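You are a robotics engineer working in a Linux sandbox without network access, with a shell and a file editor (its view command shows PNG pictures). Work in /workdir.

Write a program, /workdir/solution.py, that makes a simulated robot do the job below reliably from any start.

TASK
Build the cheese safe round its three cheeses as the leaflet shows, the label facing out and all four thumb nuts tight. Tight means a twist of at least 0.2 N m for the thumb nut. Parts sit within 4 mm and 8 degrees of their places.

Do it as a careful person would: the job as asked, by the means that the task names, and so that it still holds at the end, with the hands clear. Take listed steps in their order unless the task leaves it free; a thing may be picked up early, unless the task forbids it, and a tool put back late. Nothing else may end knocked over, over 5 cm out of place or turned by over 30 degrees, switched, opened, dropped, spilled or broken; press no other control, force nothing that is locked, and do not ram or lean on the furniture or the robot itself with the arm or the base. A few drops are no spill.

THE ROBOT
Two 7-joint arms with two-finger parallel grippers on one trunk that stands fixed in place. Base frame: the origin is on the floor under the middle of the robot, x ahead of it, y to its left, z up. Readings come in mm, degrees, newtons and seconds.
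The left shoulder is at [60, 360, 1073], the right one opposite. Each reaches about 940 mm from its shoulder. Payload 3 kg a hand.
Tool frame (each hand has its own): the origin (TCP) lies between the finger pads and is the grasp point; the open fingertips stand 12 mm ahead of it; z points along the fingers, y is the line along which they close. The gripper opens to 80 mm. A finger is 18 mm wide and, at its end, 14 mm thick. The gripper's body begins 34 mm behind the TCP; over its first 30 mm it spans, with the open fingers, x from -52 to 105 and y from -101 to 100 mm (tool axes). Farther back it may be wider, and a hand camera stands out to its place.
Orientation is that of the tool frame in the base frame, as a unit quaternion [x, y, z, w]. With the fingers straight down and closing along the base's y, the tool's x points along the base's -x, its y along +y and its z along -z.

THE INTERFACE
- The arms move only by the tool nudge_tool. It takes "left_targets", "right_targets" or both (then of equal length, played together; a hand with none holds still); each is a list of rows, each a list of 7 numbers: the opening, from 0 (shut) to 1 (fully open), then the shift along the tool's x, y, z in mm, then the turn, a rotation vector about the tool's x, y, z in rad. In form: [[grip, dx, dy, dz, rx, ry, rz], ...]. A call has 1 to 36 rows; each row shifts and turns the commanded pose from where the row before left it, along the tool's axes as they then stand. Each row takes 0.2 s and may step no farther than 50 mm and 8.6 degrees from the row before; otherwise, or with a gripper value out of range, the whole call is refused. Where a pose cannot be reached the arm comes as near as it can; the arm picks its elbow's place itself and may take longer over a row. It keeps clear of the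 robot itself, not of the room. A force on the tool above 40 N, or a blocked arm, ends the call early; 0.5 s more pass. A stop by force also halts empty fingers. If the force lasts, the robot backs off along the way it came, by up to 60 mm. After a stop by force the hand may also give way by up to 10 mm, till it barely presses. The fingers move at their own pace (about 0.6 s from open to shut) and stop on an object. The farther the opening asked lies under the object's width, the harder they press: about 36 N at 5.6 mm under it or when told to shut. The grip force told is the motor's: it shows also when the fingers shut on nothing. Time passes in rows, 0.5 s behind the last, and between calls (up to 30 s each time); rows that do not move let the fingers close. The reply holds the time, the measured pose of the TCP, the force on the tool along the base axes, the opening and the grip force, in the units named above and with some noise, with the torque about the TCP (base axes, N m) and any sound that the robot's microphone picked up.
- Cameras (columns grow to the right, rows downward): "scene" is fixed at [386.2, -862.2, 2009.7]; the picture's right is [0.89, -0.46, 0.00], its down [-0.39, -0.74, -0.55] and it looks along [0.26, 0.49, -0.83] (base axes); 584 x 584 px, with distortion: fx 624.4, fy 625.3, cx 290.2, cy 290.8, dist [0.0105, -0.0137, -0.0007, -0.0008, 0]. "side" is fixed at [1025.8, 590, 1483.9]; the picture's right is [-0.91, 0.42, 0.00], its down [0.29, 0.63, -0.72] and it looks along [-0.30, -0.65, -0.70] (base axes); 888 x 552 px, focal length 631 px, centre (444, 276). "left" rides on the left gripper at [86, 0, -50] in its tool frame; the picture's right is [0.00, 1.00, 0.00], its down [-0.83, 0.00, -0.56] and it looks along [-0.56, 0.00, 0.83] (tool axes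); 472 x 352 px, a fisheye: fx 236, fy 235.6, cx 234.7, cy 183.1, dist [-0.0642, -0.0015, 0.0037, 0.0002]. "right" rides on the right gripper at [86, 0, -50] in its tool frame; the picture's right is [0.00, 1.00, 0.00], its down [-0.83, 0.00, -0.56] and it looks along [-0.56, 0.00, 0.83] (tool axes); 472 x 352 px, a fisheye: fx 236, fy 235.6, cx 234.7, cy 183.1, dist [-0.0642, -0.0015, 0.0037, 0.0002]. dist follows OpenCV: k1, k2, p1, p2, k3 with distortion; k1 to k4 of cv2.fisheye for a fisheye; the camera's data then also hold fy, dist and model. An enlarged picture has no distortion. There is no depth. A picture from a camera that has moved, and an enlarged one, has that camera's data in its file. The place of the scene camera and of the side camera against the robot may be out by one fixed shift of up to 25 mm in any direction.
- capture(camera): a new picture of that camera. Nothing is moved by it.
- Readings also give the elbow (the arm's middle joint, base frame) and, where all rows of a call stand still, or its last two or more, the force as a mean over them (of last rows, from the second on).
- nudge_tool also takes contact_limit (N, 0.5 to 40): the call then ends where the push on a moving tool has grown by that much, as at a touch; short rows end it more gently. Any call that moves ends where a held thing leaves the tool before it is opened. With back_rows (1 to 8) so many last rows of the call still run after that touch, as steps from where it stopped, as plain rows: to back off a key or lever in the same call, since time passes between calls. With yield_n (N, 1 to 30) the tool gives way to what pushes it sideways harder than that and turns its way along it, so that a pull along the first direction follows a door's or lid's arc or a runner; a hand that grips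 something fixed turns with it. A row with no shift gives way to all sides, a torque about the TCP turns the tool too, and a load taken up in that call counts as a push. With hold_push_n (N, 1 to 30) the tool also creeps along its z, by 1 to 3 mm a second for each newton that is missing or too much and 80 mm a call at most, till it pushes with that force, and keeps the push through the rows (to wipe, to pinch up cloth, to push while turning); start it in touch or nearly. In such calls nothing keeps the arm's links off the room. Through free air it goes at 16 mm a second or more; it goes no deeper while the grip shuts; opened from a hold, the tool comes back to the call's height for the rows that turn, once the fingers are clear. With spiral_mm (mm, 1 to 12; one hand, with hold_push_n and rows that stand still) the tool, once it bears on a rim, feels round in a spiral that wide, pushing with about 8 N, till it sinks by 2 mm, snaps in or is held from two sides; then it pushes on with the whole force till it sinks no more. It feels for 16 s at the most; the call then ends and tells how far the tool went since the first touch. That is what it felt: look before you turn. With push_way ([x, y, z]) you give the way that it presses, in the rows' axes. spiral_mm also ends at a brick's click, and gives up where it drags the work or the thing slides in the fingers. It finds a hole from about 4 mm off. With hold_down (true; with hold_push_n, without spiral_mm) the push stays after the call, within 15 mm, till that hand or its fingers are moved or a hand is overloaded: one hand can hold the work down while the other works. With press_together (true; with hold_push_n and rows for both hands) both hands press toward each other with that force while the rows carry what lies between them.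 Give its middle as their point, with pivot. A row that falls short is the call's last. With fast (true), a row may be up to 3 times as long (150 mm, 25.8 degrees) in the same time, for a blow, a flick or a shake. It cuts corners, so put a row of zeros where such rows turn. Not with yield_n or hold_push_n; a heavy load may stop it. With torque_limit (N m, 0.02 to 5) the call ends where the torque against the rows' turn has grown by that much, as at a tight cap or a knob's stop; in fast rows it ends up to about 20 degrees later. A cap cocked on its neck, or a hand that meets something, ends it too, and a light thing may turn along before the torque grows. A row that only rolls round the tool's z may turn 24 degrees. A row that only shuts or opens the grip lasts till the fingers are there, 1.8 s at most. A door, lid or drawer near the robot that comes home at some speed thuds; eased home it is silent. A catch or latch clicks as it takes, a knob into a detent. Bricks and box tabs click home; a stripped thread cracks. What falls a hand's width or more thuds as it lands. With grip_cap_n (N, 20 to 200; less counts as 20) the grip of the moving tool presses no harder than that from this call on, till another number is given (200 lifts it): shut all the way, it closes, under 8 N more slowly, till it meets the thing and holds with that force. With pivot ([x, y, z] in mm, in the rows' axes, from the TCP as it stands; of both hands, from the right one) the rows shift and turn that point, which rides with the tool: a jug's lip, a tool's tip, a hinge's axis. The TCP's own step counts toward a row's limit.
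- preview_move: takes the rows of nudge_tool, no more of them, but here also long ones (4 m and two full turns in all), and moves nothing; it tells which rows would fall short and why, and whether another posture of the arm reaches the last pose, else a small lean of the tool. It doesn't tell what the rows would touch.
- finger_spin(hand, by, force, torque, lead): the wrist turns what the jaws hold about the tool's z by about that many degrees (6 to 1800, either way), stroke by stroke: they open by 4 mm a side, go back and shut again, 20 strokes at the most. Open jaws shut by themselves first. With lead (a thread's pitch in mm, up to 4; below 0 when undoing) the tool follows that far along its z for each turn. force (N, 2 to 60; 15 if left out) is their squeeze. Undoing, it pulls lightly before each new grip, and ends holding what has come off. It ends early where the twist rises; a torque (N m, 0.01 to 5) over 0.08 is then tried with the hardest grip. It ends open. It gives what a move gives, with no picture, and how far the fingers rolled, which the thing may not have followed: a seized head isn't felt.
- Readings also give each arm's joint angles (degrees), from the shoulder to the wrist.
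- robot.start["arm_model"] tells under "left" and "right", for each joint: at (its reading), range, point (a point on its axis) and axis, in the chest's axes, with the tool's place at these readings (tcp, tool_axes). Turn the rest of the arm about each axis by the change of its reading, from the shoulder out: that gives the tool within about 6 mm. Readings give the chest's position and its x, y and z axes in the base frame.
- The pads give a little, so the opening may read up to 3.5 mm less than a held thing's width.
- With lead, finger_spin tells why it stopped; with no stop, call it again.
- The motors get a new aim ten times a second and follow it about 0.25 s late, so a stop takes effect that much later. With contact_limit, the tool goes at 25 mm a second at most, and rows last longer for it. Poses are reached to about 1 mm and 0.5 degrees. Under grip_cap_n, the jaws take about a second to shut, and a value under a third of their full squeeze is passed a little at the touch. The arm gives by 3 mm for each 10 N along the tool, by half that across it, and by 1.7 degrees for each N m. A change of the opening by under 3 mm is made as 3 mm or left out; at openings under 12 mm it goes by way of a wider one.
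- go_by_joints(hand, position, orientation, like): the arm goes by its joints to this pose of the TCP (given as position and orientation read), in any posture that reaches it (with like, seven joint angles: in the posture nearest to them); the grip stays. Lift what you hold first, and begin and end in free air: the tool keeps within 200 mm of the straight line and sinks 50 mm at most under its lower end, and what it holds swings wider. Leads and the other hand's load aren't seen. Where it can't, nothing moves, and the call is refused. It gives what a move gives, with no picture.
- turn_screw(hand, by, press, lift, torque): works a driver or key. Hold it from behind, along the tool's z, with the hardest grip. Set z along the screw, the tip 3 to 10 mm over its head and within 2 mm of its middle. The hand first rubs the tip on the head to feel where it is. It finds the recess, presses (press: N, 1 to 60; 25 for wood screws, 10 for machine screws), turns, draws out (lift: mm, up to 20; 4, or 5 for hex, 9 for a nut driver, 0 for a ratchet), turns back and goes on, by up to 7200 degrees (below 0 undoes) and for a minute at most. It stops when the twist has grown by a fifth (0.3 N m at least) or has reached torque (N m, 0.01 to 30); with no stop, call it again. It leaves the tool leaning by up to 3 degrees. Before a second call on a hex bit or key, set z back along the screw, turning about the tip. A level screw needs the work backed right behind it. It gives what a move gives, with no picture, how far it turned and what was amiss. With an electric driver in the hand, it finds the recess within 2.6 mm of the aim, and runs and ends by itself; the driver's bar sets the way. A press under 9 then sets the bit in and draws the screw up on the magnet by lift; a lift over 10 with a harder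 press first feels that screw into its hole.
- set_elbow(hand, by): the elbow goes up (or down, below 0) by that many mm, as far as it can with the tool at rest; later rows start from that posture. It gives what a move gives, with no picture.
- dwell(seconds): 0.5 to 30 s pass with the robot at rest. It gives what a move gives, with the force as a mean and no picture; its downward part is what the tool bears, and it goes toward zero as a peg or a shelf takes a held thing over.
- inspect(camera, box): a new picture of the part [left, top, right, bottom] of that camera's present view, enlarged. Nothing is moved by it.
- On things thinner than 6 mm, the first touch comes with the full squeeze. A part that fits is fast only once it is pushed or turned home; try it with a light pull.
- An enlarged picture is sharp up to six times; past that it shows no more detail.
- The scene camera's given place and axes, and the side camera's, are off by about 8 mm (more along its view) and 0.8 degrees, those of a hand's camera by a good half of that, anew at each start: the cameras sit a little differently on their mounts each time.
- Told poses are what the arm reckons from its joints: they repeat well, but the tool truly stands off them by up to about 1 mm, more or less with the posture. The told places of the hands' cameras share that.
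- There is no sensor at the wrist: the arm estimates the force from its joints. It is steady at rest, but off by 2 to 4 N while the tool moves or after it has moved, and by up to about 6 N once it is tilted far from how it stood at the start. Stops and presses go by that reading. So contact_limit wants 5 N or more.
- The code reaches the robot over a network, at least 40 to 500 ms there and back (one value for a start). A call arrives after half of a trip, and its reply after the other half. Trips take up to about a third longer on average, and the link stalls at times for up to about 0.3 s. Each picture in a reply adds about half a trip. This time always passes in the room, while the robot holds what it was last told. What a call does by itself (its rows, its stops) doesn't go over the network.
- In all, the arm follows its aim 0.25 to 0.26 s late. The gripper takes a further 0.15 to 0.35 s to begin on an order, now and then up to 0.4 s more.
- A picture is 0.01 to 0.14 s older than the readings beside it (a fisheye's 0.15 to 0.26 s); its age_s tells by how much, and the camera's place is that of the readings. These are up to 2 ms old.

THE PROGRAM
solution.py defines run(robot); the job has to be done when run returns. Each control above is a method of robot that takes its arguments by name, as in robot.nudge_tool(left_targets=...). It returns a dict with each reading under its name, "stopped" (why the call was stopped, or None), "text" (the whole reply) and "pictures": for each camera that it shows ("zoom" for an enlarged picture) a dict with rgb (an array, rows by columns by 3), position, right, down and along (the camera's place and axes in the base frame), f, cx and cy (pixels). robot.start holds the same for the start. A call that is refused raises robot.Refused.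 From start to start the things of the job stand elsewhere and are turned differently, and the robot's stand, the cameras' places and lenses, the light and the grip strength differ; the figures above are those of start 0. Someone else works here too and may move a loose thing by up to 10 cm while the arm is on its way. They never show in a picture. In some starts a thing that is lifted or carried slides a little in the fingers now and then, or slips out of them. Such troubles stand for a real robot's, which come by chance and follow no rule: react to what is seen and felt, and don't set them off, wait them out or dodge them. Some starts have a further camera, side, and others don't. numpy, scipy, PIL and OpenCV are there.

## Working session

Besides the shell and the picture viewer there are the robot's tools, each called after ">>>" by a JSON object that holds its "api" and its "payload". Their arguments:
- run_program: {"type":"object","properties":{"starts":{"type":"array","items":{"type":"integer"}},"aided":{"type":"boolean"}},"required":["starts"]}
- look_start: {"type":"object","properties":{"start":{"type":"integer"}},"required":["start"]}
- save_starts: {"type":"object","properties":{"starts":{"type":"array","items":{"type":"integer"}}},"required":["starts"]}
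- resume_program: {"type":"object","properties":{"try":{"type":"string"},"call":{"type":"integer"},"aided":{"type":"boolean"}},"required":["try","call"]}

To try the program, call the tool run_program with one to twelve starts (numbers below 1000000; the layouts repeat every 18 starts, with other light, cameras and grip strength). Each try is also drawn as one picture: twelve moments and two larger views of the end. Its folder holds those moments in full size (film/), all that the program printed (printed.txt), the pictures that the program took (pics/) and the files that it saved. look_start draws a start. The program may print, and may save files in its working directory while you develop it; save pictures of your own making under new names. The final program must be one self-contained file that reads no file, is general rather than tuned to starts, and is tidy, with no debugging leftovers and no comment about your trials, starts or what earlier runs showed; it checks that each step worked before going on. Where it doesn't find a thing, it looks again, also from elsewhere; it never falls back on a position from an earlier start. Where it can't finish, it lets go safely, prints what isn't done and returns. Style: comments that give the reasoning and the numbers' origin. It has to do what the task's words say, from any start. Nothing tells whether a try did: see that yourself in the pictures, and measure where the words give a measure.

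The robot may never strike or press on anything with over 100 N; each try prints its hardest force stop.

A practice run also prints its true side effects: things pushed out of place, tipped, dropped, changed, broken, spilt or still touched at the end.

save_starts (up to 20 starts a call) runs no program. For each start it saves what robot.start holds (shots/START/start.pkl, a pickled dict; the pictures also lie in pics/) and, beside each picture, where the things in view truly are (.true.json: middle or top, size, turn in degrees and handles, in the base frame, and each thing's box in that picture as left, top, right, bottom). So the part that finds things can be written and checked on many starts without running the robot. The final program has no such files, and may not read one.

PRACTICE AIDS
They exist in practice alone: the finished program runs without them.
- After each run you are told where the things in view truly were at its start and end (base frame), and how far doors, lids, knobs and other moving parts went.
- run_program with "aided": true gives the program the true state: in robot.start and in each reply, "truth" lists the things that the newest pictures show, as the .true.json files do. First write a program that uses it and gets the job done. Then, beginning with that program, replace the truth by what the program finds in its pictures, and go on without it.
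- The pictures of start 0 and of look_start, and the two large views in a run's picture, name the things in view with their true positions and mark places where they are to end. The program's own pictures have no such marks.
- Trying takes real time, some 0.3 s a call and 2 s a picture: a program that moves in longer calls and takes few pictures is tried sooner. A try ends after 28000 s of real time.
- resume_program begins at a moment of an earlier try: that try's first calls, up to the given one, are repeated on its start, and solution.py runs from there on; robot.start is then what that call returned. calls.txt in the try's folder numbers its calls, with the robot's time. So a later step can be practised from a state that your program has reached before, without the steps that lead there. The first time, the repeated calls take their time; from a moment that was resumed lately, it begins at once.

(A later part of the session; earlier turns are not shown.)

View /tmp/a.png

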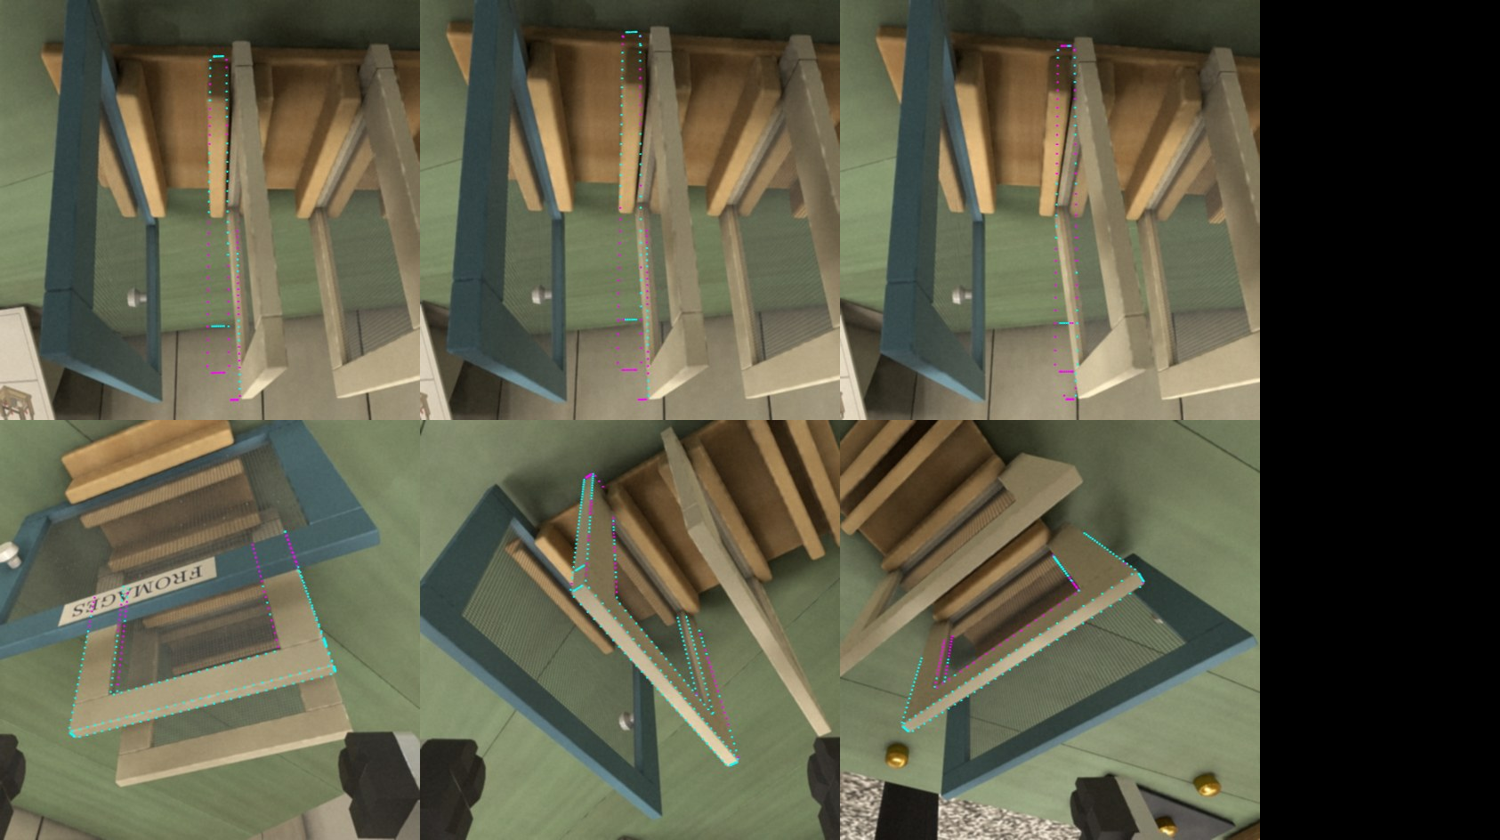

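```bash
cd /workdir; cat dev/shapes.py; tail -25 runs/024_start92/log.txt | cut -c1-200
```

```text
# ----------------------------------------------------------------------------
# The parts. Sizes are measured from enlarged pictures; each part's origin is
# the middle of its underside.
# ----------------------------------------------------------------------------

TABLE = 740.0                       # height of the table top
TABLE_AREA = ((550, -750), (990, 550))   # its usable part; the leaflet stands behind
TABLE_BLOCK = np.array([[(545, -755, 0), (1250, 555, TABLE)]])   # what the hands keep out of
FLOOR, DECK, ROD_TOP = 14.0, 20.0, 166.0  # base: recess and sockets, top face, rod tips
RODS = [(95, 70), (-95, 70), (95, -70), (-95, -70)]
POST_HEIGHT, PANEL_HEIGHT, SLAT_TOP = 130.0, 123.0, 10.8
GROOVE = 7.0                        # from a post's middle to the floor of a groove
RAIL = 109.0                        # a panel's top rail begins at this height
EAVES = FLOOR + POST_HEIGHT         # the roof lies on the posts
ROOF = 10.0                         # its thickness
SLATE_TOP, STAND_FLOOR = 8.0, 8.0   # what the cheeses and the panels stand on at first


def outline(points, z):
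    return [((*a, z), (*b, z)) for a, b in zip(points, points[1:] + points[:1])]


def rectangle(half_x, half_y, z, at=(0, 0)):
    return outline([(at[0] + sx * half_x, at[1] + sy * half_y)
                    for sx, sy in ((-1, -1), (1, -1), (1, 1), (-1, 1))], z)


def circle(radius, z, at=(0, 0)):
    angles = np.arange(16) * np.pi / 8
    return outline([(at[0] + radius * np.cos(a), at[1] + radius * np.sin(a)) for a in angles], z)


def block(half_x, half_y, low, high, at=(0, 0)):
    return (at[0] - half_x, at[1] - half_y, low), (at[0] + half_x, at[1] + half_y, high)


def uprights(points, low, high):
    return [((*p, low), (*p, high)) for p in points]


def block_edges(half_x, half_y, low, high, at=(0, 0)):
    foot = rectangle(half_x, half_y, low, at)
    return foot + rectangle(half_x, half_y, high, at) + uprights([a[:2] for a, _ in foot], low, high)


def along_edges(edges, spacing):
    """Points on the edges, with the edges' directions there."""
    points, directions = [np.zeros((0, 3))], [np.zeros((0, 3))]
    for a, b in np.array(edges, float):
        length = np.linalg.norm(b - a)
        count = max(1, round(length / spacing))
        points.append(a + np.outer((np.arange(count) + 0.5) / count, b - a))
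        directions.append(np.tile((b - a) / length, (count, 1)))
    return np.vstack(points), np.vstack(directions)


def lattice(low, high, spacing):
    ticks = [np.linspace(a, b, int(np.ceil((b - a) / spacing)) + 1) for a, b in zip(low, high)]
    return np.stack(np.meshgrid(*ticks, indexing="ij"), -1).reshape(-1, len(ticks))


def skin_of(boxes, rounds=(), spacing=7.0):
    """Points on the faces of boxes and turned bodies; they stand for them in clearance checks."""
    points = []
    for low, high in boxes:
        inner = lattice(low, high, spacing)
        points.append(inner[(np.isclose(inner, low) | np.isclose(inner, high)).any(1)])
    for x, y, profile in rounds:
        line = np.array([(0, profile[0][1]), *profile, (0, profile[-1][1])])
        for a, b in zip(line, line[1:]):
            for r, z in np.linspace(a, b, int(np.linalg.norm(b - a) / spacing) + 2)[1:]:
                angles = np.linspace(0, 2 * np.pi, int(r + 2), endpoint=False)
                points.append([(x + r * np.cos(angle), y + r * np.sin(angle), z) for angle in angles])
    return np.vstack(points)


class Shape:
    """Boxes hide things and are in the way, edges are what a picture shows.
    Rounds are turned bodies (x, y, [(radius, z), ...]), seen by their outline.
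    `face_edges` lie on a thin part's faces and run together when it is seen edge-on.
    `top` is the height of the face seen from above, `bore` the radius kept
    clear of its dark middle, `period` the turn after which it looks the same."""

    def __init__(self, boxes=(), edges=(), rounds=(), face_edges=(), spacing=5.0,
                 top=None, colour=None, bore=0.0, period=180):
        self.boxes = np.array(boxes, float).reshape(-1, 2, 3)
        self.points, self.directions = along_edges(edges, spacing)
        self.on_faces = along_edges(face_edges, spacing)
        self.spacing, self.top, self.colour, self.bore, self.period = spacing, top, colour, bore, period
        angles = np.arange(40) * np.pi / 20
        self.rounds = [np.array([(x + r * np.cos(a), y + r * np.sin(a), z)
                                 for r, z in profile for a in angles]) for x, y, profile in rounds]
        around = [(body.min(0), body.max(0)) for body in self.rounds]
        self.bulk = np.array(list(self.boxes) + around)
        self.low, self.high = self.bulk[:, 0].min(0), self.bulk[:, 1].max(0)
        self.skin = skin_of(self.boxes, rounds)
        # Points 3 mm inside: two thin parts in one plane would hardly reach into each other's skin.
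        cores = [(np.minimum(low + 3, high - 3), high - 3) for low, high in self.boxes]
        self.core = np.vstack([skin_of([box]) for box in cores] + [self.bulk.mean(1)])
        self.hull = np.vstack([corners(*box) for box in self.boxes] + self.rounds)
        self.middle = UP * self.high[2] / 2
        self.is_round = not len(self.boxes)

    def resting(self, attitude):
        """Turned like this, with its middle over the origin and its lowest point on the plane."""
        x, y, _ = apply(attitude, self.middle)
        return shift(-x, -y, -apply(attitude, self.hull)[:, 2].min()) @ attitude

    def seen_from(self, eye):
        """Edge points and directions for an eye at this place of the shape's frame."""
        points, directions = [self.points], [self.directions]
        if abs(eye[1]) > 25:
            points.append(self.on_faces[0])
            directions.append(self.on_faces[1])
        for body in self.rounds:
            rays = body - eye
            ahead = rays.mean(0) / np.linalg.norm(rays.mean(0))
            across = np.linalg.svd(ahead[None])[2][1:]
            flat = rays @ across.T / np.maximum(rays @ ahead, 1.0)[:, None]
            rim = body[cv2.convexHull((1000 * flat).astype(np.float32), returnPoints=False)[:, 0]]
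            more = along_edges(list(zip(rim, np.roll(rim, -1, 0))), self.spacing)
            points.append(more[0])
            directions.append(more[1])
        return np.vstack(points), np.vstack(directions)


class RodEnd(Shape):
    """Only the two flanks count: the rings of a rod's tip and of its hole are too easily mixed up."""

    def seen_from(self, eye):
        points, directions = super().seen_from(eye)
        flanks = np.abs(directions[:, 2]) > 0.9
        return points[flanks], directions[flanks]


class FlatPanel(Shape):
    """A panel that lies shows only its upper face clearly: its outline, and that of the gauze."""

    def __init__(self, standing):
        half = standing.high[0]
        rings = [[(-x, 0, z), (x, 0, z), (x, 0, PANEL_HEIGHT - z), (-x, 0, PANEL_HEIGHT - z)]
                 for x, z in ((half, 0), (half - 19.3, 15))]
        super().__init__(standing.boxes, [(ring[i - 1], ring[i]) for ring in rings for i in range(4)],
                         spacing=4.0, colour=standing.colour)

    def seen_from(self, eye):
        return self.points + (0, 3 * np.sign(eye[1]), 0), self.directions


def base_shape():
    """A board's foot is lost in its shadow, so only the top's edges count."""
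    edges = rectangle(118, 93, DECK) + rectangle(87.25, 46.35, DECK)
    for rod in RODS:
        edges += rectangle(13.9, 13.9, DECK, rod)
    rods = [(*rod, [(2.7, FLOOR), (2.8, ROD_TOP - 1), (2, ROD_TOP)]) for rod in RODS]
    return Shape([block(118, 93, 0, DECK)], edges, rods, top=DECK, colour="wood")


def rack_shape():
    boxes = [block(78, 45, 5, SLAT_TOP)]
    edges = [((-76, y, SLAT_TOP), (76, y, SLAT_TOP))
             for slat in range(6) for y in (15.4 * slat - 45, 15.4 * slat - 32)]
    for end in (-82, 82):
        boxes.append(block(4, 45, 0, 28, (end, 0)))
        edges += block_edges(3.85, 44.85, 0, 27.7, (end, 0))    # the bars' edges are eased
    return Shape(boxes, edges, top=SLAT_TOP, colour="pale wood")


def post_section(half=13, groove=4):
    """The grooves, 8 wide and 6 deep, lie in the +x and +y faces."""
    return [(-half, -half), (half, -half), (half, -groove), (GROOVE, -groove), (GROOVE, groove), (half, groove),
            (half, half), (groove, half), (groove, GROOVE), (-groove, GROOVE), (-groove, half), (-half, half)]


def post_top_shape():
    """Only the top face, with its eased edges: among the walls the rest of a post misleads more than it tells."""
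    return Shape([block(13, 13, -1, 0)], outline(post_section(12.85, 4.1), 0) + circle(4.1, 0), spacing=1.2)


def post_shape():
    section = post_section()
    edges = outline(section, POST_HEIGHT) + circle(4.05, POST_HEIGHT) + outline(section, 0)
    edges += uprights([p for p in section if 13 in np.abs(p)], 0, POST_HEIGHT)
    pieces = [(-13, -13, 7, 7), (7, -13, 13, -4), (-13, 7, -4, 13), (4, 4, 13, 13)]
    boxes = [((a, b, 0), (c, d, POST_HEIGHT)) for a, b, c, d in pieces]
    return Shape(boxes, edges, spacing=2.5, top=POST_HEIGHT, colour="wood", bore=6.0, period=360)


def panel_shape(half, colour):
    """A frame 6 thick with rails of 14 and stiles of 20; the gauze hides nothing."""
    boxes = [block(half, 3, 0, 14), block(half, 3, RAIL, PANEL_HEIGHT),
             block(10, 3, 14, RAIL, (10 - half, 0)), block(10, 3, 14, RAIL, (half - 10, 0))]
    # Seen edge-on, only the corners and the top rail's joint tell how high it is: more points there.
    marks = [((x, y - 0.25, z), (x, y + 0.25, z))
             for x in (-half, half) for z in (0, RAIL, PANEL_HEIGHT) for y in np.linspace(-1.8, 1.8, 7)]
    edges = block_edges(half, 3.2, 0, PANEL_HEIGHT)     # the bright wood bleeds over its edges by 0.2 mm
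    return Shape(boxes, edges + marks, face_edges=block_edges(half - 20, 3, 14, RAIL),
                 spacing=4.0, top=PANEL_HEIGHT, colour=colour)


def roof_shape():
    edges = rectangle(118, 93, ROOF)
    for rod in RODS:
        edges += circle(4.0, ROOF, rod)
    return Shape([block(118, 93, 0, ROOF), block(45, 8, ROOF, 34)], edges, top=ROOF, colour="wood")


def turned_shape(profile, top, colour):
    return Shape(rounds=[(0, 0, profile)], spacing=2.0, top=top, colour=colour, period=1)


SHAPES = {
    "base": base_shape(),
    "rack": rack_shape(),
    "post": post_shape(),
    "post top": post_top_shape(),
    "roof": roof_shape(),
    "long panel": panel_shape(87, "cream"),
    "short panel": panel_shape(62, "cream"),
    "labelled panel": panel_shape(87, "blue"),
    "nut": turned_shape([(11.7, 0), (12.3, 0.6), (12.3, 12.8), (10.4, 15.2), (6, 17.3), (1, 18)], 13.0, "brass"),
    "goat cheese": turned_shape([(18.5, 0), (21.3, 3), (22.4, 10), (22.4, 18), (21, 27), (18, 30.5)], 20.0, "white"),
    "washed cheese": turned_shape([(19, 0), (21.3, 3), (22, 10), (22, 24), (21, 33), (18, 36)], 22.0, "orange"),
    "ashed cheese": turned_shape([(20, 0), (22, 3), (21.5, 8), (13.5, 44), (10, 47.5)], 22.0, "grey"),
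    "slate": Shape([block(115, 35, 0, SLATE_TOP)], rectangle(115, 35, SLATE_TOP), top=SLATE_TOP, colour="dark"),
    "stand": Shape([block(53, 34, 0, 32)]),     # the piece of the stand under one panel
    "rod end": RodEnd(rounds=[(0, 0, [(2.95, -9), (2.95, -2)])], spacing=0.5),
}
PANELS = ("labelled panel", "long panel", "short panel")
# How the tall parts look once they have toppled. A post's grooves may lie on any side, so they are left out.
TOPPLED = {kind: FlatPanel(SHAPES[kind]) for kind in PANELS}
TOPPLED["post"] = Shape([block(13, 13, 0, POST_HEIGHT)], block_edges(13, 13, 0, POST_HEIGHT),
                        spacing=2.5, colour="wood")


class Part:
    """A thing with its pose: in the base frame, or in the tool frame of the hand that holds it."""

    def __init__(self, kind, pose, hand=None, shape=None):
        self.kind, self.pose, self.hand = kind, pose, hand
        self.shape = shape or SHAPES[kind]
        self.home = None        # where it last stood on the table, once it has been taken
        self.seat = None        # its pose on the base, once it is built in

    @property
    def place(self):
        return self.pose[:3, 3]

    @property
    def middle(self):
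        return apply(self.pose, self.shape.middle)

    @property
    def has_fallen(self):
        return tilt_of(self.pose) > 45

    def footprint(self):
        """A level frame on the table under its middle, and its half lengths in that frame."""
        level = placed(*self.middle[:2], TABLE, yaw_of(self.pose))
        return level, np.abs(apply(inverse(level) @ self.pose, self.shape.hull)).max(0)[:2]


def hand_boxes(opening):
    """The gripper in its tool frame: body, flange, the wrist on whichever side it may be, a box
    on the body's back, the camera on its stalk; last, three boxes for each finger."""
    boxes = [block(24, 102, -48, -34), block(35, 104, -160, -48), block(46, 46, -170, -95), block(110, 110, -290, -170),
             ((-52, -17, -100), (-24, 17, -40)), ((24, -6, -105), (85, 6, -56)), ((74, -13, -80), (110, 13, -39))]
    for side in (-1, 1):
        boxes.append(block(9, 7, -6, 12, (0, side * (opening / 2 + 7))))
        boxes.append(block(10.5, 10, -20, -6, (0, side * (opening / 2 + 11))))
        boxes.append(block(10.5, 13, -34, -20, (0, side * (opening / 2 + 14))))
    return np.array(boxes, float)


@cache
def hand_skin(opening):
    return skin_of(hand_boxes(opening), spacing=10.0)
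[558 1207]   make_out close short panel sup 0.49 middle [848.7  208.14 823.32] yaw 154 tilt 41 up [-0.    0.66  0.75]
[558 1207]   make_out wide short panel sup 0.56 middle [840.12 190.59 809.3 ] yaw 154 tilt 8 up [-0.    0.13  0.99]
[559 1212] play l2 [803.4  156.1  939.4  222.71  -0.07   0.15] w80.0 g0.2 F[-0.7  0.8 -1. ] M[-0.16 -0.24 -0.17]  
[561 1216] play l14 [812.9  233.1  939.2  122.67   0.05  -0.1 ] w80.0 g0.0 F[-1.5 -1.4 -1.2] M[ 0.05 -0.38 -0.15]  
[563 1221] play l14 [830.6  220.4  938.7   22.96   0.11  -0.02] w80.0 g0.2 F[ 0.2 -0.6 -2.4] M[ 0.05 -0.13 -0.06]  
[564 1221]   make_out close short panel sup 0.69 middle [840.47 191.38 809.59] yaw 154 tilt 7 up [0.   0.12 0.99]
[564 1221] EXC Traceback (most recent call last):
  File "solution.py", line 3129, in run
    b.carry_out(step)
    ~~~~~~~~~~~^^^^^^
  File "solution.py", line 2231, in carry_out
    step()
    ~~~~^^
  File "solution.py", line 2849, in set_panel
    arm, panel = self.right, self.fetch_panel(kind)
                             ~~~~~~~~~~~~~~~~^^^^^^
  File "solution.py", line 2788, in fetch_panel
    raise Failure(f"the {kind} can't be taken where it is")
<run_path>.Failure: the short panel can't be taken where it is

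[564 1221] PRINT 
FAILED short panel Failure("the short panel can't be taken where it is")
[565 1226] play l2 [830.6  220.4  938.9   22.96   0.11  -0.02] w80.0 g0.1 F[ 0.2 -0.7 -2.4] M[ 0.05 -0.13 -0.06] r2 [ 629.6  -539.5  1020.    180.     -0.23    0.23] w19.4 g0.0 F[1.1 1.  1.2] M[-0.14 
[566 1231] play l21 [ 641.1   470.4  1020.8   179.77    0.23   -0.11] w80.0 g0.0 F[ 1.  -2.3 -0.1] M[ 0.13 -0.16 -0.03]  
[567 1232] play r2 [ 630.4  -540.2  1019.9   180.     -0.23    0.23] w19.4 g0.1 F[1.  1.5 0.1] M[-0.26  0.3  -0.06]  
```

```bash
cd /workdir; dev/lg 024_start91 12 16 170 | grep -v ' play ' | grep -v 'make_out wide' | cut -c1-170 | grep -v 'moved 0\|post top\|fit base' | head -120
```

```text
[250 406] ===== 12 long panel
[257 420] fit long panel sup 0.62 d [-4.34 4.35 -0.04 0. 0.01 -2.97] at [863.4 310.86 747.79 157.53 0.01]
[268 442] fit long panel sup 0.71 d [ 2.88 -1.82 0.41 -0.74 -0.31 0.09] at [782.78 -96.99 750.56 90.02 0.84]
[276 454] fit long panel right sup 0.86 d [-0. -0.32 0. -0.03 0. -0.01] at [ -45.39 -0.32 114.38 0.27 0.05 -180.01]
[276 454] endface foot 13.349999999999962 [-0. -0. -1.1 -0. -0.37 0. ] at [-0.04 -0.24 -1.58 0.03 -0.54 0.01]
[289 471] STOP
[293 475] fit long panel sup 0.61 d [ 1.72 -0.17 0.27 -0.31 0.16 0.37] at [ 756.65 -437.98 760.41 89.05 0.35]
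[293 475] ===== 13 short panel
[296 480] fit short panel sup 0.33 d [-2.62 4.64 0.02 -0.01 -0. -0.87] at [826.72 213.34 747.79 159.75 0.01]
[296 480] PRINT Starting the step again: the short panel isn't where it was.
[312 509] make_out close short panel sup 0.61 middle [840.82 257.62 809.19] yaw 158 tilt 0 up [ 0. -0. 1.]
[318 525] make_out close short panel sup 0.62 middle [823.04 211.15 809.34] yaw 159 tilt 3 up [-0. -0.06 1. ]
[324 540] make_out close short panel sup 0.62 middle [823.06 211.2 808.96] yaw 159 tilt 3 up [-0. -0.06 1. ]
[343 581] make_out close short panel sup 0.61 middle [840.99 257.79 809.42] yaw 159 tilt 0 up [ 0. -0. 1.]
[349 596] make_out close short panel sup 0.64 middle [823.13 211.02 809.42] yaw 159 tilt 3 up [-0. -0.06 1. ]
[354 611] fit short panel sup 0.80 d [ 3.04 0.12 0.06 0.01 0.05 -0.43] at [821.67 215.16 748.05 158.44 3.22]
[365 632] fit short panel sup 0.76 d [-2.86 -1.14 1.35 -0.58 -0.53 0.05] at [ 780.79 -102.3 751.54 90.11 0.67]
[372 641] stopped nudge_tool stopped in row 7 (right hand): the held thing left the tool; the commanded pose is now the measured one
[372 641] PRINT Starting the step again: stopped in row 7 (right hand): the held thing left the tool; the commanded pose is now the measured one.
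[388 666] make_out close short panel sup 0.92 middle [ 677.68 -186.17 750.91] yaw 88 tilt 96 up [-0.01 0.99 -0.11]
[393 696] STOP
[394 697] stopped nudge_tool stopped in row 7 (right hand): the force on the tool passed its limit at 40 N (the readings are from after the
[408 721] make_out close base sup 0.78 middle [ 686.67 -437.64 823.23] yaw -91 tilt 0 up [0. 0. 1.]
[420 743] make_out close short panel sup 0.94 middle [ 725.32 -144.14 744.16] yaw -93 tilt 90 up [0. 1. 0.01]
[422 757] fit nut sup 0.99 d [1.52 2.28 0.14 0. 0. 0. ] at [595.77 -26.53 740.13 0. 0. ]
[429 764] hold nut sup 0.86 d(tool) [ 0. -0.26 -0.36 0. -0. 0. ] at [-0.95 -0.26 14.61 0. 0.09 0. ]
[434 769] fit nut sup 0.76 d [-1.47 0.14 0.02 -0. 0. 0. ] at [ 620.94 -151.09 748.08 -120. 0. ]
[436 780] fit nut sup 0.98 d [ 2.22 1.48 0.16 0. -0. 0. ] at [647.78 -0.68 740.04 0. 0. ]
[443 789] hold nut sup 0.89 d(tool) [ 0. -0.24 -1.06 0. -0. 0. ] at [-0.01 -0.24 13.99 0. 0.02 0. ]
[448 793] fit nut sup 0.84 d [-2.35 -0.79 0.03 -0. -0. 0. ] at [ 620.49 182.43 740.03 -120. 0. ]
[450 805] fit nut sup 0.97 d [1.72 1.72 0.14 0. 0. 0. ] at [656.53 44.52 740.01 -0. 0. ]
[457 815] hold nut sup 0.81 d(tool) [ 0. -0.26 -0.4 0. -0. 0. ] at [ 0.04 -0.26 13.88 0. 0.02 0. ]
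[462 820] fit nut sup 0.79 d [-1.23 0.38 0.05 -0. 0. 0. ] at [ 624.89 -241.34 748.11 -120. 0. ]
[464 832] fit nut sup 0.97 d [ 2.38 1.84 0.09 0. -0. -0. ] at [591.21 47.37 740. -0. 0. ]
[471 840] hold nut sup 0.90 d(tool) [ 0. -0.26 -0.92 0. -0. -0. ] at [ 0.1 -0.26 13.28 0. -0.23 -0. ]
[473 843] STOP
[476 845] fit nut sup 0.87 d [-0.86 0.54 0.1 0. 0. 0. ] at [ 617.98 -81.89 748.16 -120. 0. ]
[479 864] STOP
[497 904] make_out close short panel sup 0.88 middle [595.88 46.73 743.55] yaw -43 tilt 90 up [0. 1. 0.01]
[515 943] fit short panel sup 0.72 d [-0.76 2.5 1.44 0.87 0.45 0.07] at [782.51 -59.63 751.51 -89.86 0.86]
[522 952] stopped nudge_tool stopped in row 10 (right hand): the held thing left the tool; the commanded pose is now the measured one
[522 952] PRINT Starting the step again: stopped in row 10 (right hand): the held thing left the tool; the commanded pose is now the measured one.
[538 978] make_out close base sup 0.74 middle [ 686.57 -437.55 823.38] yaw -91 tilt 0 up [0. 0. 1.]
[550 1000] make_out close short panel sup 0.79 middle [ 741.71 -173.36 801.96] yaw 90 tilt 0 up [-0. -0. 1.]
[557 1016] fit short panel right sup 0.90 d [ 0. 0.5 -0. 0.02 -0. -0.02] at [-20.01 -0.5 114.89 0.02 -0.11 0.02]
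[557 1016] endface foot 13.449999999999964 [ 0. 0. -1.1 0. -0.79 0. ] at [ 0.21 -0.45 -1.17 0.02 -0.9 0.02]
[570 1033] STOP
[574 1038] fit short panel sup 0.77 d [ 0.8 -1.95 -0.1 0.08 0.09 -0.29] at [ 683.6 -531.06 760.19 178.57 0.12]
[574 1038] ===== 14 short panel
[579 1047] fit short panel sup 0.27 d [-4.21 2.12 -0.02 0. 0. 1.68] at [846.54 264.1 747.78 162.24 0. ]
[579 1047] PRINT Starting the step again: the short panel isn't where it was.
[595 1072] make_out close short panel sup 0.56 middle [841.46 258.76 812.66] yaw 159 tilt 4 up [ 0.01 -0.08 1. ]
[601 1084] make_out close short panel sup 0.58 middle [841.87 260.03 809.22] yaw 159 tilt 3 up [-0. -0.05 1. ]
[607 1099] make_out close short panel sup 0.59 middle [841.44 259.89 808.45] yaw 159 tilt 3 up [-0. -0.04 1. ]
[626 1138] make_out close short panel sup 0.59 middle [841.73 259.69 809.06] yaw 159 tilt 2 up [-0. -0.04 1. ]
[632 1158] make_out close short panel sup 0.62 middle [841.82 260.07 809.35] yaw 159 tilt 3 up [ 0. -0.05 1. ]
[637 1184] fit short panel sup 0.79 d [ 5.29 0.34 -0.05 0.04 0.03 -0.26] at [837.79 264.33 747.84 158.57 2.63]
[648 1205] fit short panel sup 0.73 d [-5.77 -2.22 0.34 -0.91 -0.53 0.02] at [761.32 -46.4 750.52 89.9 0.59]
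[656 1216] fit short panel right sup 0.79 d [-0. -0.79 0. -0.15 0. -0.13] at [ -35.95 -0.79 114.99 -0.08 0.24 -179.89]
[656 1216] endface foot 18.699999999999946 [-0. -0. -2.7 0. -0.8 0. ] at [-16.05 -0.44 -2.95 0.15 -0.74 0.13]
[669 1232] STOP
[673 1237] fit short panel sup 0.75 d [-0.06 0.55 1.19 -0.07 0.09 0.3 ] at [ 689.16 -341.93 761.75 -0.86 0.11]
[673 1237] ===== 15 labelled panel
[676 1240] fit labelled panel sup 0.30 d [-1.93 1.33 0.06 -0. -0.01 0.57] at [809.69 167.79 747.81 161.25 0.01]
[676 1240] PRINT Starting the step again: the labelled panel isn't where it was.
[692 1265] make_out close labelled panel sup 0.65 middle [804.44 163.59 811.91] yaw 159 tilt 1 up [-0. -0.02 1. ]
[702 1283] stopped nudge_tool stopped in row 9 (left hand): the held thing left the tool; the commanded pose is now the measured one
[702 1283] PRINT Starting the step again: stopped in row 9 (left hand): the held thing left the tool; the commanded pose is now the measured one.
[720 1314] make_out close labelled panel sup 0.82 middle [678.69 40.73 748.91] yaw -59 tilt 90 up [ 0.07 1. -0. ]
[723 1337] fit nut sup 0.97 d [ 1.96 0.19 0.11 -0. -0. 0. ] at [ 619.67 180.63 740.14 -120. 0. ]
[730 1347] hold nut sup 0.90 d(tool) [ 0. -0.23 -0.67 0. -0. 0. ] at [-0.14 -0.23 14.39 0. -0.41 0. ]
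[735 1352] fit nut sup 0.84 d [-2.36 0.12 0.08 0. -0. 0. ] at [ 761.28 -118.02 740.08 -120. 0. ]
[739 1380] STOP
[754 1404] make_out close labelled panel sup 0.79 middle [609.76 70.43 749.05] yaw -40 tilt 93 up [ 0.08 1. -0.05]
[774 1445] fit labelled panel sup 0.73 d [ 0.72 0.79 0.16 0.22 -0.08 -0.09] at [700.97 -41.08 750.43 -89.94 0.16]
[774 1445] label -1.0 seen side -1.0 ratio 2.41
[782 1458] fit labelled panel right sup 0.90 d [-0. 0.7 0. 0.25 0. 0.16] at [-44.95 -0.7 114.74 0.25 -0.11 -0.16]
[782 1458] endface foot 13.449999999999964 [-0. 0. -0.7 0. -0.86 -0. ] at [ 0.28 -0.32 -0.86 0.25 -0.98 -0.16]
[799 1480] fit labelled panel sup 0.55 d [ 0.86 -1.22 1.01 0.22 -0.39 0.04] at [ 615.32 -436.98 761.09 -91.21 0.45]
[800 1480] label -1.0 seen side -1.0 ratio 2.38
```

```bash
cd /workdir; dev/lg 024_start90 12 13 170 | grep -v ' play ' | grep -v 'make_out wide' | cut -c1-150 | grep -v 'hold nut\|STOP' | head -150
```

```text
[431 762] ===== 12 long panel
[436 773] fit long panel sup 0.86 d [ 5.37 0.83 -0.2 0.02 -0.04 0.58] at [867.47 288.14 747.95 9.59 0.04]
[447 795] fit long panel sup 0.63 d [-4.57 2.14 2.78 0.79 0.6 0.19] at [ 781.64 -135.29 751.87 -89.81 1.06]
[454 805] stopped nudge_tool stopped in row 11 (right hand): the held thing left the tool; the commanded pose is now the measured one
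[454 805] PRINT Starting the step again: stopped in row 11 (right hand): the held thing left the tool; the commanded pose is now the measured one.
[469 829] make_out close long panel sup 0.79 middle [ 813.85 -287.94 754.53] yaw -51 tilt 80 up [0. 0.99 0.17]
[487 872] make_out close long panel sup 0.84 middle [ 800.43 -169.12 743.6 ] yaw -38 tilt 90 up [0. 1. 0.]
[489 886] fit nut sup 0.98 d [ 0.82 0.27 0.07 0. 0. -0. ] at [620.1 -21.18 739.91 -0. 0. ]
[501 898] fit nut sup 0.96 d [-0.05 -0.02 0.17 -0. 0. -0. ] at [ 637.63 -102.24 748.19 -120. 0. ]
[503 909] fit nut sup 0.92 d [ 1.39 0.82 0.12 0. 0. -0. ] at [672.17 10.59 740.08 -0. 0. ]
[515 922] fit nut sup 0.85 d [-0.39 0.3 0.09 -0. -0. -0. ] at [ 640.11 -192.08 748.13 -120. 0. ]
[517 934] fit nut sup 0.92 d [ 1. 0.37 0.14 0. -0. 0. ] at [723.61 32.47 739.99 0. 0. ]
[529 946] fit nut sup 0.92 d [-1.01 0.22 0.11 -0. 0. -0. ] at [610.22 191.01 740.11 -90. 0. ]
[531 957] fit nut sup 0.97 d [ 0.72 -0.69 0.11 0. 0. 0. ] at [599.08 31.79 740.23 0. 0. ]
[543 969] fit nut sup 0.80 d [-2.15 0.22 0.08 -0. 0. -0. ] at [600.22 -47.85 740.08 -90. 0. ]
[545 979] fit nut sup 0.95 d [ 1.55 -0.57 0.13 -0. 0. 0. ] at [599.65 -49.4 740.21 -90. 0. ]
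[557 990] fit nut sup 0.93 d [-0.08 0.3 0.12 -0. 0. -0. ] at [600.3 -49.92 740.12 -90. 0. ]
[559 1000] fit nut sup 0.94 d [ 0.66 -0.24 0.15 -0. -0. 0. ] at [600.06 -50.58 740.28 -90. 0. ]
[571 1011] fit nut sup 0.95 d [-1.44 0.05 0.12 -0. 0. 0. ] at [600.05 -48.56 740.12 -90. 0. ]
[573 1020] fit nut sup 0.97 d [ 1.67 -0.44 0.13 -0. 0. -0. ] at [599.6 -50.23 740.25 -90. 0. ]
[585 1031] fit nut sup 0.95 d [-0.99 0.27 0.14 0. 0. 0. ] at [600.27 -49.01 740.14 -90. 0. ]
[585 1031] PRINT Starting the step again: a nut lies in the way.
[588 1042] fit nut sup 0.90 d [ 0.67 -0.17 0.13 0. 0. 0. ] at [600.1 -49.68 740.27 -90. 0. ]
[600 1054] fit nut sup 0.95 d [-0.27 0.24 0.14 0. 0. -0. ] at [600.07 -49.65 740.14 -60. 0. ]
[602 1063] fit nut sup 0.97 d [-0.09 -0.57 0.15 -0. 0. 0. ] at [599.53 -49.85 740.3 -60. 0. ]
[614 1074] fit nut sup 0.92 d [ 0.06 -0.22 0.14 0. 0. -0. ] at [599.84 -50.17 740.14 -60. 0. ]
[616 1084] fit nut sup 0.94 d [ 0.75 -0.58 0.14 0. -0. 0. ] at [599.72 -51.1 740.27 -60. 0. ]
[628 1095] fit nut sup 0.95 d [-0.2 0.01 0.11 -0. 0. 0. ] at [599.91 -49.83 740.11 -60. 0. ]
[630 1105] fit nut sup 0.99 d [-0.08 -0.12 0.13 0. 0. 0. ] at [599.76 -49.82 740.25 -60. 0. ]
[642 1117] fit nut sup 0.86 d [-0.32 0.35 0.08 -0. 0. -0. ] at [600.15 -49.55 740.08 -60. 0. ]
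[644 1127] fit nut sup 0.93 d [-0.38 -0.26 0.1 -0. 0. -0. ] at [599.73 -49.35 740.18 -60. 0. ]
[656 1138] fit nut sup 0.94 d [ 0.09 -0.25 0.15 -0. 0. -0. ] at [599.83 -50.2 740.15 -60. 0. ]
[658 1147] fit nut sup 0.93 d [-0.31 0.02 0.11 0. 0. -0. ] at [599.69 -49.93 740.26 -60. 0. ]
[670 1159] fit nut sup 0.94 d [ 0.05 -0.55 0.11 -0. 0. -0. ] at [599.55 -50.32 740.11 -60. 0. ]
[672 1168] fit nut sup 0.94 d [ 0.17 0.51 0.15 -0. 0. 0. ] at [600.07 -50.21 740.26 -60. 0. ]
[684 1180] fit nut sup 0.95 d [ 0.04 -0.23 0.15 0. 0. -0. ] at [599.82 -50.15 740.15 -60. 0. ]
[684 1180] PRINT Starting the step again: a nut lies in the way.
[697 1202] make_out close base sup 0.75 middle [ 674.22 -448.53 823.23] yaw -94 tilt 0 up [-0. 0. 1.]
[699 1215] fit nut sup 0.95 d [ 0.46 -0.15 0.15 -0. 0. 0. ] at [599.92 -50.62 740.3 -60. 0. ]
[705 1225] stopped nudge_tool stopped in row 19 (right hand): the held thing left the tool; the commanded pose is now the measured one
[705 1225] PRINT Starting the step again: stopped in row 19 (right hand): the held thing left the tool; the commanded pose is now the measured one.
[720 1249] make_out close nut sup 0.94 middle [657.44 -19.48 749.2 ] yaw 8 tilt 0 up [-0. 0. 1.]
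[722 1261] fit nut sup 0.98 d [-0.27 1.07 0.09 -0. -0. 0. ] at [657.05 -20.51 740.29 144.77 0. ]
[734 1274] fit nut sup 0.99 d [-2.14 0.03 0.09 0. 0. -0. ] at [598.16 -48.91 740.09 -30. 0. ]
[736 1284] fit nut sup 0.95 d [ 1.1 0.66 0.13 0. -0. -0. ] at [599.45 -48.89 740.22 -30. 0. ]
[748 1298] fit nut sup 0.99 d [-0.48 -1.66 0.09 0. 0. -0. ] at [601.25 -48.8 740.09 150. 0. ]
[750 1310] fit nut sup 0.92 d [ 0. 1.25 0.14 -0. -0. -0. ] at [600.62 -49.89 740.23 150. 0. ]
[762 1325] fit nut sup 0.92 d [-1.23 -1.24 0.08 0. 0. 0. ] at [601.69 -49.55 740.08 150. 0. ]
[764 1336] fit nut sup 0.96 d [ 1.28 0.94 0.17 -0. -0. -0. ] at [600.11 -49.72 740.25 150. 0. ]
[776 1351] fit nut sup 0.99 d [-1.03 -0.88 0.16 -0. 0. 0. ] at [601.33 -49.75 740.16 150. 0. ]
[778 1362] fit nut sup 0.96 d [ 0.68 0.57 0.09 -0. -0. 0. ] at [600.46 -49.9 740.25 150. 0. ]
[790 1375] fit nut sup 0.98 d [-0.1 -0.3 0.08 0. 0. 0. ] at [599.76 -40.21 740.08 -30. 0. ]
[792 1385] fit nut sup 0.97 d [0.5 1.3 0.16 0. 0. 0. ] at [600.84 -39.33 740.24 -30. 0. ]
[804 1397] fit nut sup 0.97 d [ 0.75 -0.26 0.1 0. -0. -0. ] at [600.52 -50.59 740.1 -30. 0. ]
[806 1407] fit nut sup 0.95 d [0.3 0.14 0.13 0. 0. 0. ] at [600.84 -50.62 740.23 -30. 0. ]
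[812 1416] stopped nudge_tool stopped in row 16 (right hand): the held thing left the tool; the commanded pose is now the measured one
[812 1416] PRINT Starting the step again: stopped in row 16 (right hand): the held thing left the tool; the commanded pose is now the measured one.
[827 1440] make_out close nut sup 0.94 middle [599.73 -49.26 748.97] yaw 12 tilt 0 up [-0. -0. 1.]
[829 1451] fit nut sup 1.00 d [-0.77 0.12 0.16 0. 0. 0. ] at [600.37 -49.7 740.13 154.34 0. ]
[841 1468] fit nut sup 0.99 d [ 0.88 -0.03 0.13 -0. 0. -0. ] at [600.75 -50.46 740.13 -30. 0. ]
[843 1478] fit nut sup 0.93 d [ 0.61 -0.71 0.06 0. 0. 0. ] at [600.91 -51.39 740.19 -30. 0. ]
[855 1490] fit nut sup 0.89 d [-2.3 -0.12 0.09 -0. -0. -0. ] at [597.94 -38.95 740.09 -30. 0. ]
[857 1501] fit nut sup 0.96 d [0.77 0.55 0.11 0. 0. 0. ] at [598.88 -38.85 740.2 -30. 0. ]
[869 1514] fit nut sup 0.97 d [-0.24 -0.58 0.09 0. 0. 0. ] at [599.51 -40.38 740.09 -30. 0. ]
[871 1524] fit nut sup 0.97 d [-0.07 0.4 0.13 0. -0. 0. ] at [599.65 -40. 740.22 -30. 0. ]
[883 1536] fit nut sup 0.99 d [-0.01 -0.3 0.07 -0. 0. -0. ] at [599.85 -40.26 740.07 -30. 0. ]
[885 1546] fit nut sup 0.94 d [ 0.46 -0.34 0.1 0. 0. 0. ] at [600.07 -40.78 740.17 -30. 0. ]
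[897 1558] fit nut sup 0.94 d [-0.05 -0.25 0.13 0. 0. 0. ] at [599.83 -40.19 740.13 -30. 0. ]
[899 1568] fit nut sup 0.96 d [-0.29 0.48 0.1 0. 0. 0. ] at [599.83 -39.63 740.23 -30. 0. ]
[911 1581] fit nut sup 0.98 d [ 0.41 -0.08 0.1 -0. 0. -0. ] at [600.31 -40.27 740.1 -30. 0. ]
[913 1590] fit nut sup 0.97 d [ 0.52 2.17 0.16 0. -0. 0. ] at [601.84 -38.65 740.26 -30. 0. ]
[925 1603] fit nut sup 0.97 d [ 1.21 -0.58 0.1 -0. -0. -0. ] at [600.76 -41.11 740.1 -30. 0. ]
[925 1603] PRINT Starting the step again: a nut lies in the way.
[938 1625] make_out close base sup 0.71 middle [ 674.33 -448.5 823.35] yaw -94 tilt 0 up [0. 0. 1.]
[940 1639] fit nut sup 0.95 d [ 0.08 -0.54 0.06 0. 0. 0. ] at [600.55 -41.61 740.16 -30. 0. ]
[952 1654] fit nut sup 0.96 d [ 0.39 0.05 0.04 0. -0. -0. ] at [640.05 159.61 740.04 -90. 0. ]
[954 1664] fit nut sup 0.89 d [-0.75 -0.22 0.11 -0. -0. 0. ] at [639.83 160.36 740.16 -90. 0. ]
[966 1675] fit nut sup 0.84 d [-0.21 -0.71 0.09 -0. -0. -0. ] at [639.29 160.21 740.09 -90. 0. ]
[968 1685] fit nut sup 0.88 d [ 0.92 -0.35 0.1 -0. 0. -0. ] at [638.95 159.28 740.19 -90. 0. ]
[980 1697] fit nut sup 0.83 d [-0.78 0.42 0.05 -0. 0. 0. ] at [640.42 160.78 740.05 -90. 0. ]
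[982 1707] fit nut sup 0.94 d [ 1.46 0.02 0.11 0. 0. -0. ] at [640.44 159.32 740.16 -90. 0. ]
[994 1719] fit nut sup 0.93 d [-0.48 -0.59 0.07 -0. 0. -0. ] at [639.41 160.48 740.07 -90. 0. ]
[996 1729] fit nut sup 0.90 d [ 0.4 0.34 0.1 0. 0. -0. ] at [639.75 160.09 740.18 -90. 0. ]
[1008 1740] fit nut sup 0.85 d [-0.91 -0.36 0.06 -0. 0. 0. ] at [639.64 160.91 740.06 -90. 0. ]
[1010 1750] fit nut sup 0.93 d [ 1.39 0.4 0.12 -0. 0. -0. ] at [640.04 159.52 740.19 -90. 0. ]
[1022 1762] fit nut sup 0.94 d [ 0.75 0.2 0.06 -0. 0. -0. ] at [640.2 159.25 740.06 -90. 0. ]
[1024 1772] fit nut sup 0.89 d [-0.91 -0.28 0.08 -0. -0. 0. ] at [639.92 160.16 740.14 -90. 0. ]
[1036 1783] fit nut sup 0.91 d [-0.8 -0.38 0.09 -0. 0. -0. ] at [639.62 160.8 740.09 -90. 0. ]
[1036 1783] PRINT Starting the step again: a nut lies in the way.
[1039 1794] fit nut sup 0.93 d [ 1.14 -0.2 0.07 -0. 0. 0. ] at [639.42 159.67 740.16 -90. 0. ]
[1051 1805] fit nut sup 0.92 d [-1.41 -0.01 0.09 -0. 0. 0. ] at [639.29 161.21 740.09 -60. 0. ]
[1053 1814] fit nut sup 0.95 d [ 1.53 -0.02 0.11 -0. 0. -0. ] at [640.03 159.88 740.2 -60. 0. ]
[1065 1825] fit nut sup 0.82 d [-0.83 0.39 0.07 -0. -0. 0. ] at [639.93 160.91 740.07 -60. 0. ]
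[1067 1834] fit nut sup 0.91 d [ 1.14 -0.48 0.13 -0. 0. -0. ] at [640.09 159.69 740.2 -60. 0. ]
[1079 1845] fit nut sup 0.81 d [-0.71 0.66 0.05 -0. -0. -0. ] at [640.22 160.94 740.05 -60. 0. ]
[1081 1854] fit nut sup 0.89 d [ 1.25 -0.33 0.12 0. 0. -0. ] at [640.56 159.7 740.17 -60. 0. ]
[1093 1866] fit nut sup 0.84 d [-1.92 0.22 0.04 -0. -0. -0. ] at [639.23 161.77 740.04 -60. 0. ]
[1095 1875] fit nut sup 0.91 d [ 1.39 -0.33 0.1 -0. -0. -0. ] at [639.65 160.4 740.14 -60. 0. ]
[1107 1886] fit nut sup 0.87 d [-1.04 0.65 0.08 -0. -0. -0. ] at [640.04 161.22 740.08 -60. 0. ]
[1109 1896] fit nut sup 0.96 d [ 1.47 -0.46 0.06 0. 0. -0. ] at [640.38 159.72 740.14 -60. 0. ]
[1121 1907] fit nut sup 0.91 d [-1.27 -0.21 0.09 0. 0. -0. ] at [639.19 160.99 740.09 -60. 0. ]
[1123 1916] fit nut sup 0.88 d [0.63 0.48 0.13 0. 0. 0. ] at [639.92 160.69 740.22 -60. 0. ]
[1135 1927] fit nut sup 0.80 d [-0.86 -0.28 -0. 0. 0. 0. ] at [639.32 160.61 740. -60. 0. ]
[1135 1927] PRINT Starting the step again: a nut lies in the way.
[1135 1927] EXC Traceback (most recent call last):
[1135 1927] PRINT 
```

```bash
cd /workdir; dev/lg 024_start88 12 13 170 | grep -v ' play ' | grep -v 'make_out wide' | cut -c1-150 | grep -v 'post top\|fit base' | head -60; ls runs/024_start88/ov | sed -n '60,100p' | tr '\n' ' '; ls runs/024_start88/record.pkl
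```

```text
[214 335] ===== 12 long panel
[219 342] fit long panel sup 0.89 d [-4.62 1.57 -0.03 0.02 0.05 -1.05] at [891.36 312.95 747.81 155.91 0.06]
[231 365] fit long panel sup 0.80 d [ 4.98 0.24 0.12 0.22 -0.46 0.06] at [ 779.39 -115.25 750.92 89.99 0.45]
[239 377] fit long panel right sup 0.83 d [-0.01 2.54 0. 0.31 -0. 0.92] at [-45.05 2.54 114.67 -0.02 0.48 179.1 ]
[239 377] endface foot 12.999999999999964 [-0. 0. 0.6 -0. 0.28 0. ] at [-0.03 1.2 0.29 -0.31 0.26 -0.92]
[245 381] moved 0.00
[248 384] moved 0.15
[249 386] STOP
[252 390] fit long panel right sup 0.57 d [ 0.03 0.01 0.02 0.38 -0.01 -0.51] at [-44.52 2.65 115.47 0.41 0.92 179.48]
[252 390] endface foot 15.599999999999955 [-0. 0. -0.4 0. -4.3 0. ] at [-0.07 1.05 -0.13 -0.57 -4.04 -0.56]
[252 390] PRINT Starting the step again: the long panel hangs askew in the fingers.
[256 400] STOP
[261 405] fit long panel sup 0.69 d [1. 1.6 0.16 0.08 0.03 0.44] at [ 790.07 -228.11 740.16 30.44 0.09]
[267 415] fit long panel right sup 0.79 d [-0.01 2.53 0. 0.37 0. 0.89] at [-44.02 2.53 114.87 0.51 0.58 179.12]
[267 415] endface foot 12.649999999999967 [-0. 0. 2. -0. 0.17 -0. ] at [ 0.31 1.09 1.62 -0.37 0.5 -0.89]
[273 419] moved 0.10
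[276 422] moved 0.05
[277 423] STOP
[280 427] fit long panel right sup 0.80 d [-0. -0.01 -0. -0.07 0. 0.06] at [-43.67 2.68 117.01 0.78 0.25 178.85]
[280 427] endface foot 12.999999999999964 [-0. -0. -0.1 0. -0.57 0. ] at [ 0.3 1.46 1.53 -0.15 -0.07 -1.16]
[286 432] moved 0.00
[289 434] moved 0.00
[290 436] STOP
[293 440] fit long panel right sup 0.78 d [ 0. -0. 0. 0.03 -0. -0.04] at [-44.84 2.71 116.46 -0.12 0.3 178.88]
[293 440] endface foot 13.249999999999964 [-0. 0. 0. -0. -0.41 -0. ] at [ 0.29 1.44 1.53 -0.19 -0.49 -1.13]
[299 444] moved 0.10
[302 447] moved 0.15
[303 449] STOP
[306 453] fit long panel right sup 0.74 d [ 0.01 -0.27 0. 0.04 -0. -0.25] at [-45.69 2.46 116.13 -0.77 0.39 179.15]
[306 453] endface foot 14.699999999999958 [-0. 0. 0. 0. -2.42 -0. ] at [ 0.21 1.27 1.54 -0.23 -2.91 -0.87]
[312 457] moved 0.00
[315 459] moved 0.00
[316 461] STOP
[319 465] fit long panel right sup 0.85 d [-0. 0.06 -0. -0.04 0. 0.07] at [-50.55 2.51 114.1 -4.55 0.28 178.96]
[319 465] endface foot 14.799999999999958 [-0. 0. 0. -0. -0.16 -0. ] at [ 0.21 1.32 1.54 -0.18 -3.07 -0.99]
[325 469] moved 0.05
[328 472] moved 0.05
[329 474] STOP
[332 478] fit long panel right sup 0.86 d [ 0. 0.01 0. -0.01 -0. 0. ] at [-50.87 2.54 113.96 -4.8 0.27 178.95]
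[332 478] endface foot 14.849999999999959 [ 0. 0. 0. 0. -0.08 -0. ] at [ 0.21 1.35 1.54 -0.17 -3.16 -1. ]
[338 482] moved 0.05
[341 484] moved 0.00
[342 486] STOP
[345 490] fit long panel right sup 0.83 d [-0. -0.03 -0. -0.01 0. 0.01] at [-51.04 2.53 113.89 -4.93 0.25 178.93]
[345 490] endface foot 15.099999999999957 [-0. 0. -0.2 0. -0.39 0. ] at [ 0.2 1.35 1.34 -0.16 -3.55 -1.02]
[345 490] PRINT Starting the step again: the long panel hangs askew in the fingers.
[349 500] STOP
[354 504] fit long panel sup 0.84 d [-0.41 2.33 0.17 0.01 0.06 1.11] at [ 788.48 -228.19 740.17 31.11 0.06]
[360 515] fit long panel right sup 0.81 d [-0.01 2.32 0. 0.37 0. 0.71] at [-43.91 2.32 115.56 0.34 0.59 179.31]
[360 515] endface foot 12.749999999999964 [-0. -0. 1.3 0. -0.08 0. ] at [ 0.65 1.02 1.7 -0.37 0.13 -0.71]
[366 519] moved 0.10
[369 521] moved 0.10
[370 523] STOP
[373 527] fit long panel right sup 0.82 d [-0. 0.03 -0. -0.05 0. 0.06] at [-44.06 2.7 116.81 0.21 0.23 178.88]
[373 527] endface foot 12.799999999999965 [ 0. 0. -0. 0. -0.09 -0. ] at [ 0.65 1.52 1.7 -0.15 0.05 -1.14]
[379 531] moved 0.10
[382 534] moved 0.00
[383 536] STOP
[386 540] fit long panel right sup 0.83 d [ 0. 0. 0. -0. -0. 0.01] at [-44.23 2.72 116.74 0.08 0.2 178.85]
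[386 540] endface foot 12.899999999999965 [-0. 0. -0. 0. -0.17 0. ] at [ 0.65 1.55 1.71 -0.12 -0.12 -1.17]
0268_base.jpg 0269_post.jpg 0270_post.jpg 0280_long.jpg 0281_base.jpg 0282_post.jpg 0283_post.jpg 0293_long.jpg 0294_base.jpg 0295_post.jpg 0296_post.jpg 0306_long.jpg 0307_base.jpg 0308_post.jpg 0309_post.jpg 0319_long.jpg 0320_base.jpg 0321_post.jpg 0322_post.jpg 0332_long.jpg 0333_base.jpg 0334_post.jpg 0335_post.jpg 0345_long.jpg 0354_long.jpg 0360_long.jpg 0361_base.jpg 0362_post.jpg 0363_post.jpg 0373_long.jpg 0374_base.jpg 0375_post.jpg 0376_post.jpg 0386_long.jpg 0387_base.jpg 0388_post.jpg 0389_post.jpg 0397_long.jpg 0398_base.jpg 0399_post.jpg 0400_post.jpg runs/024_start88/record.pkl
```

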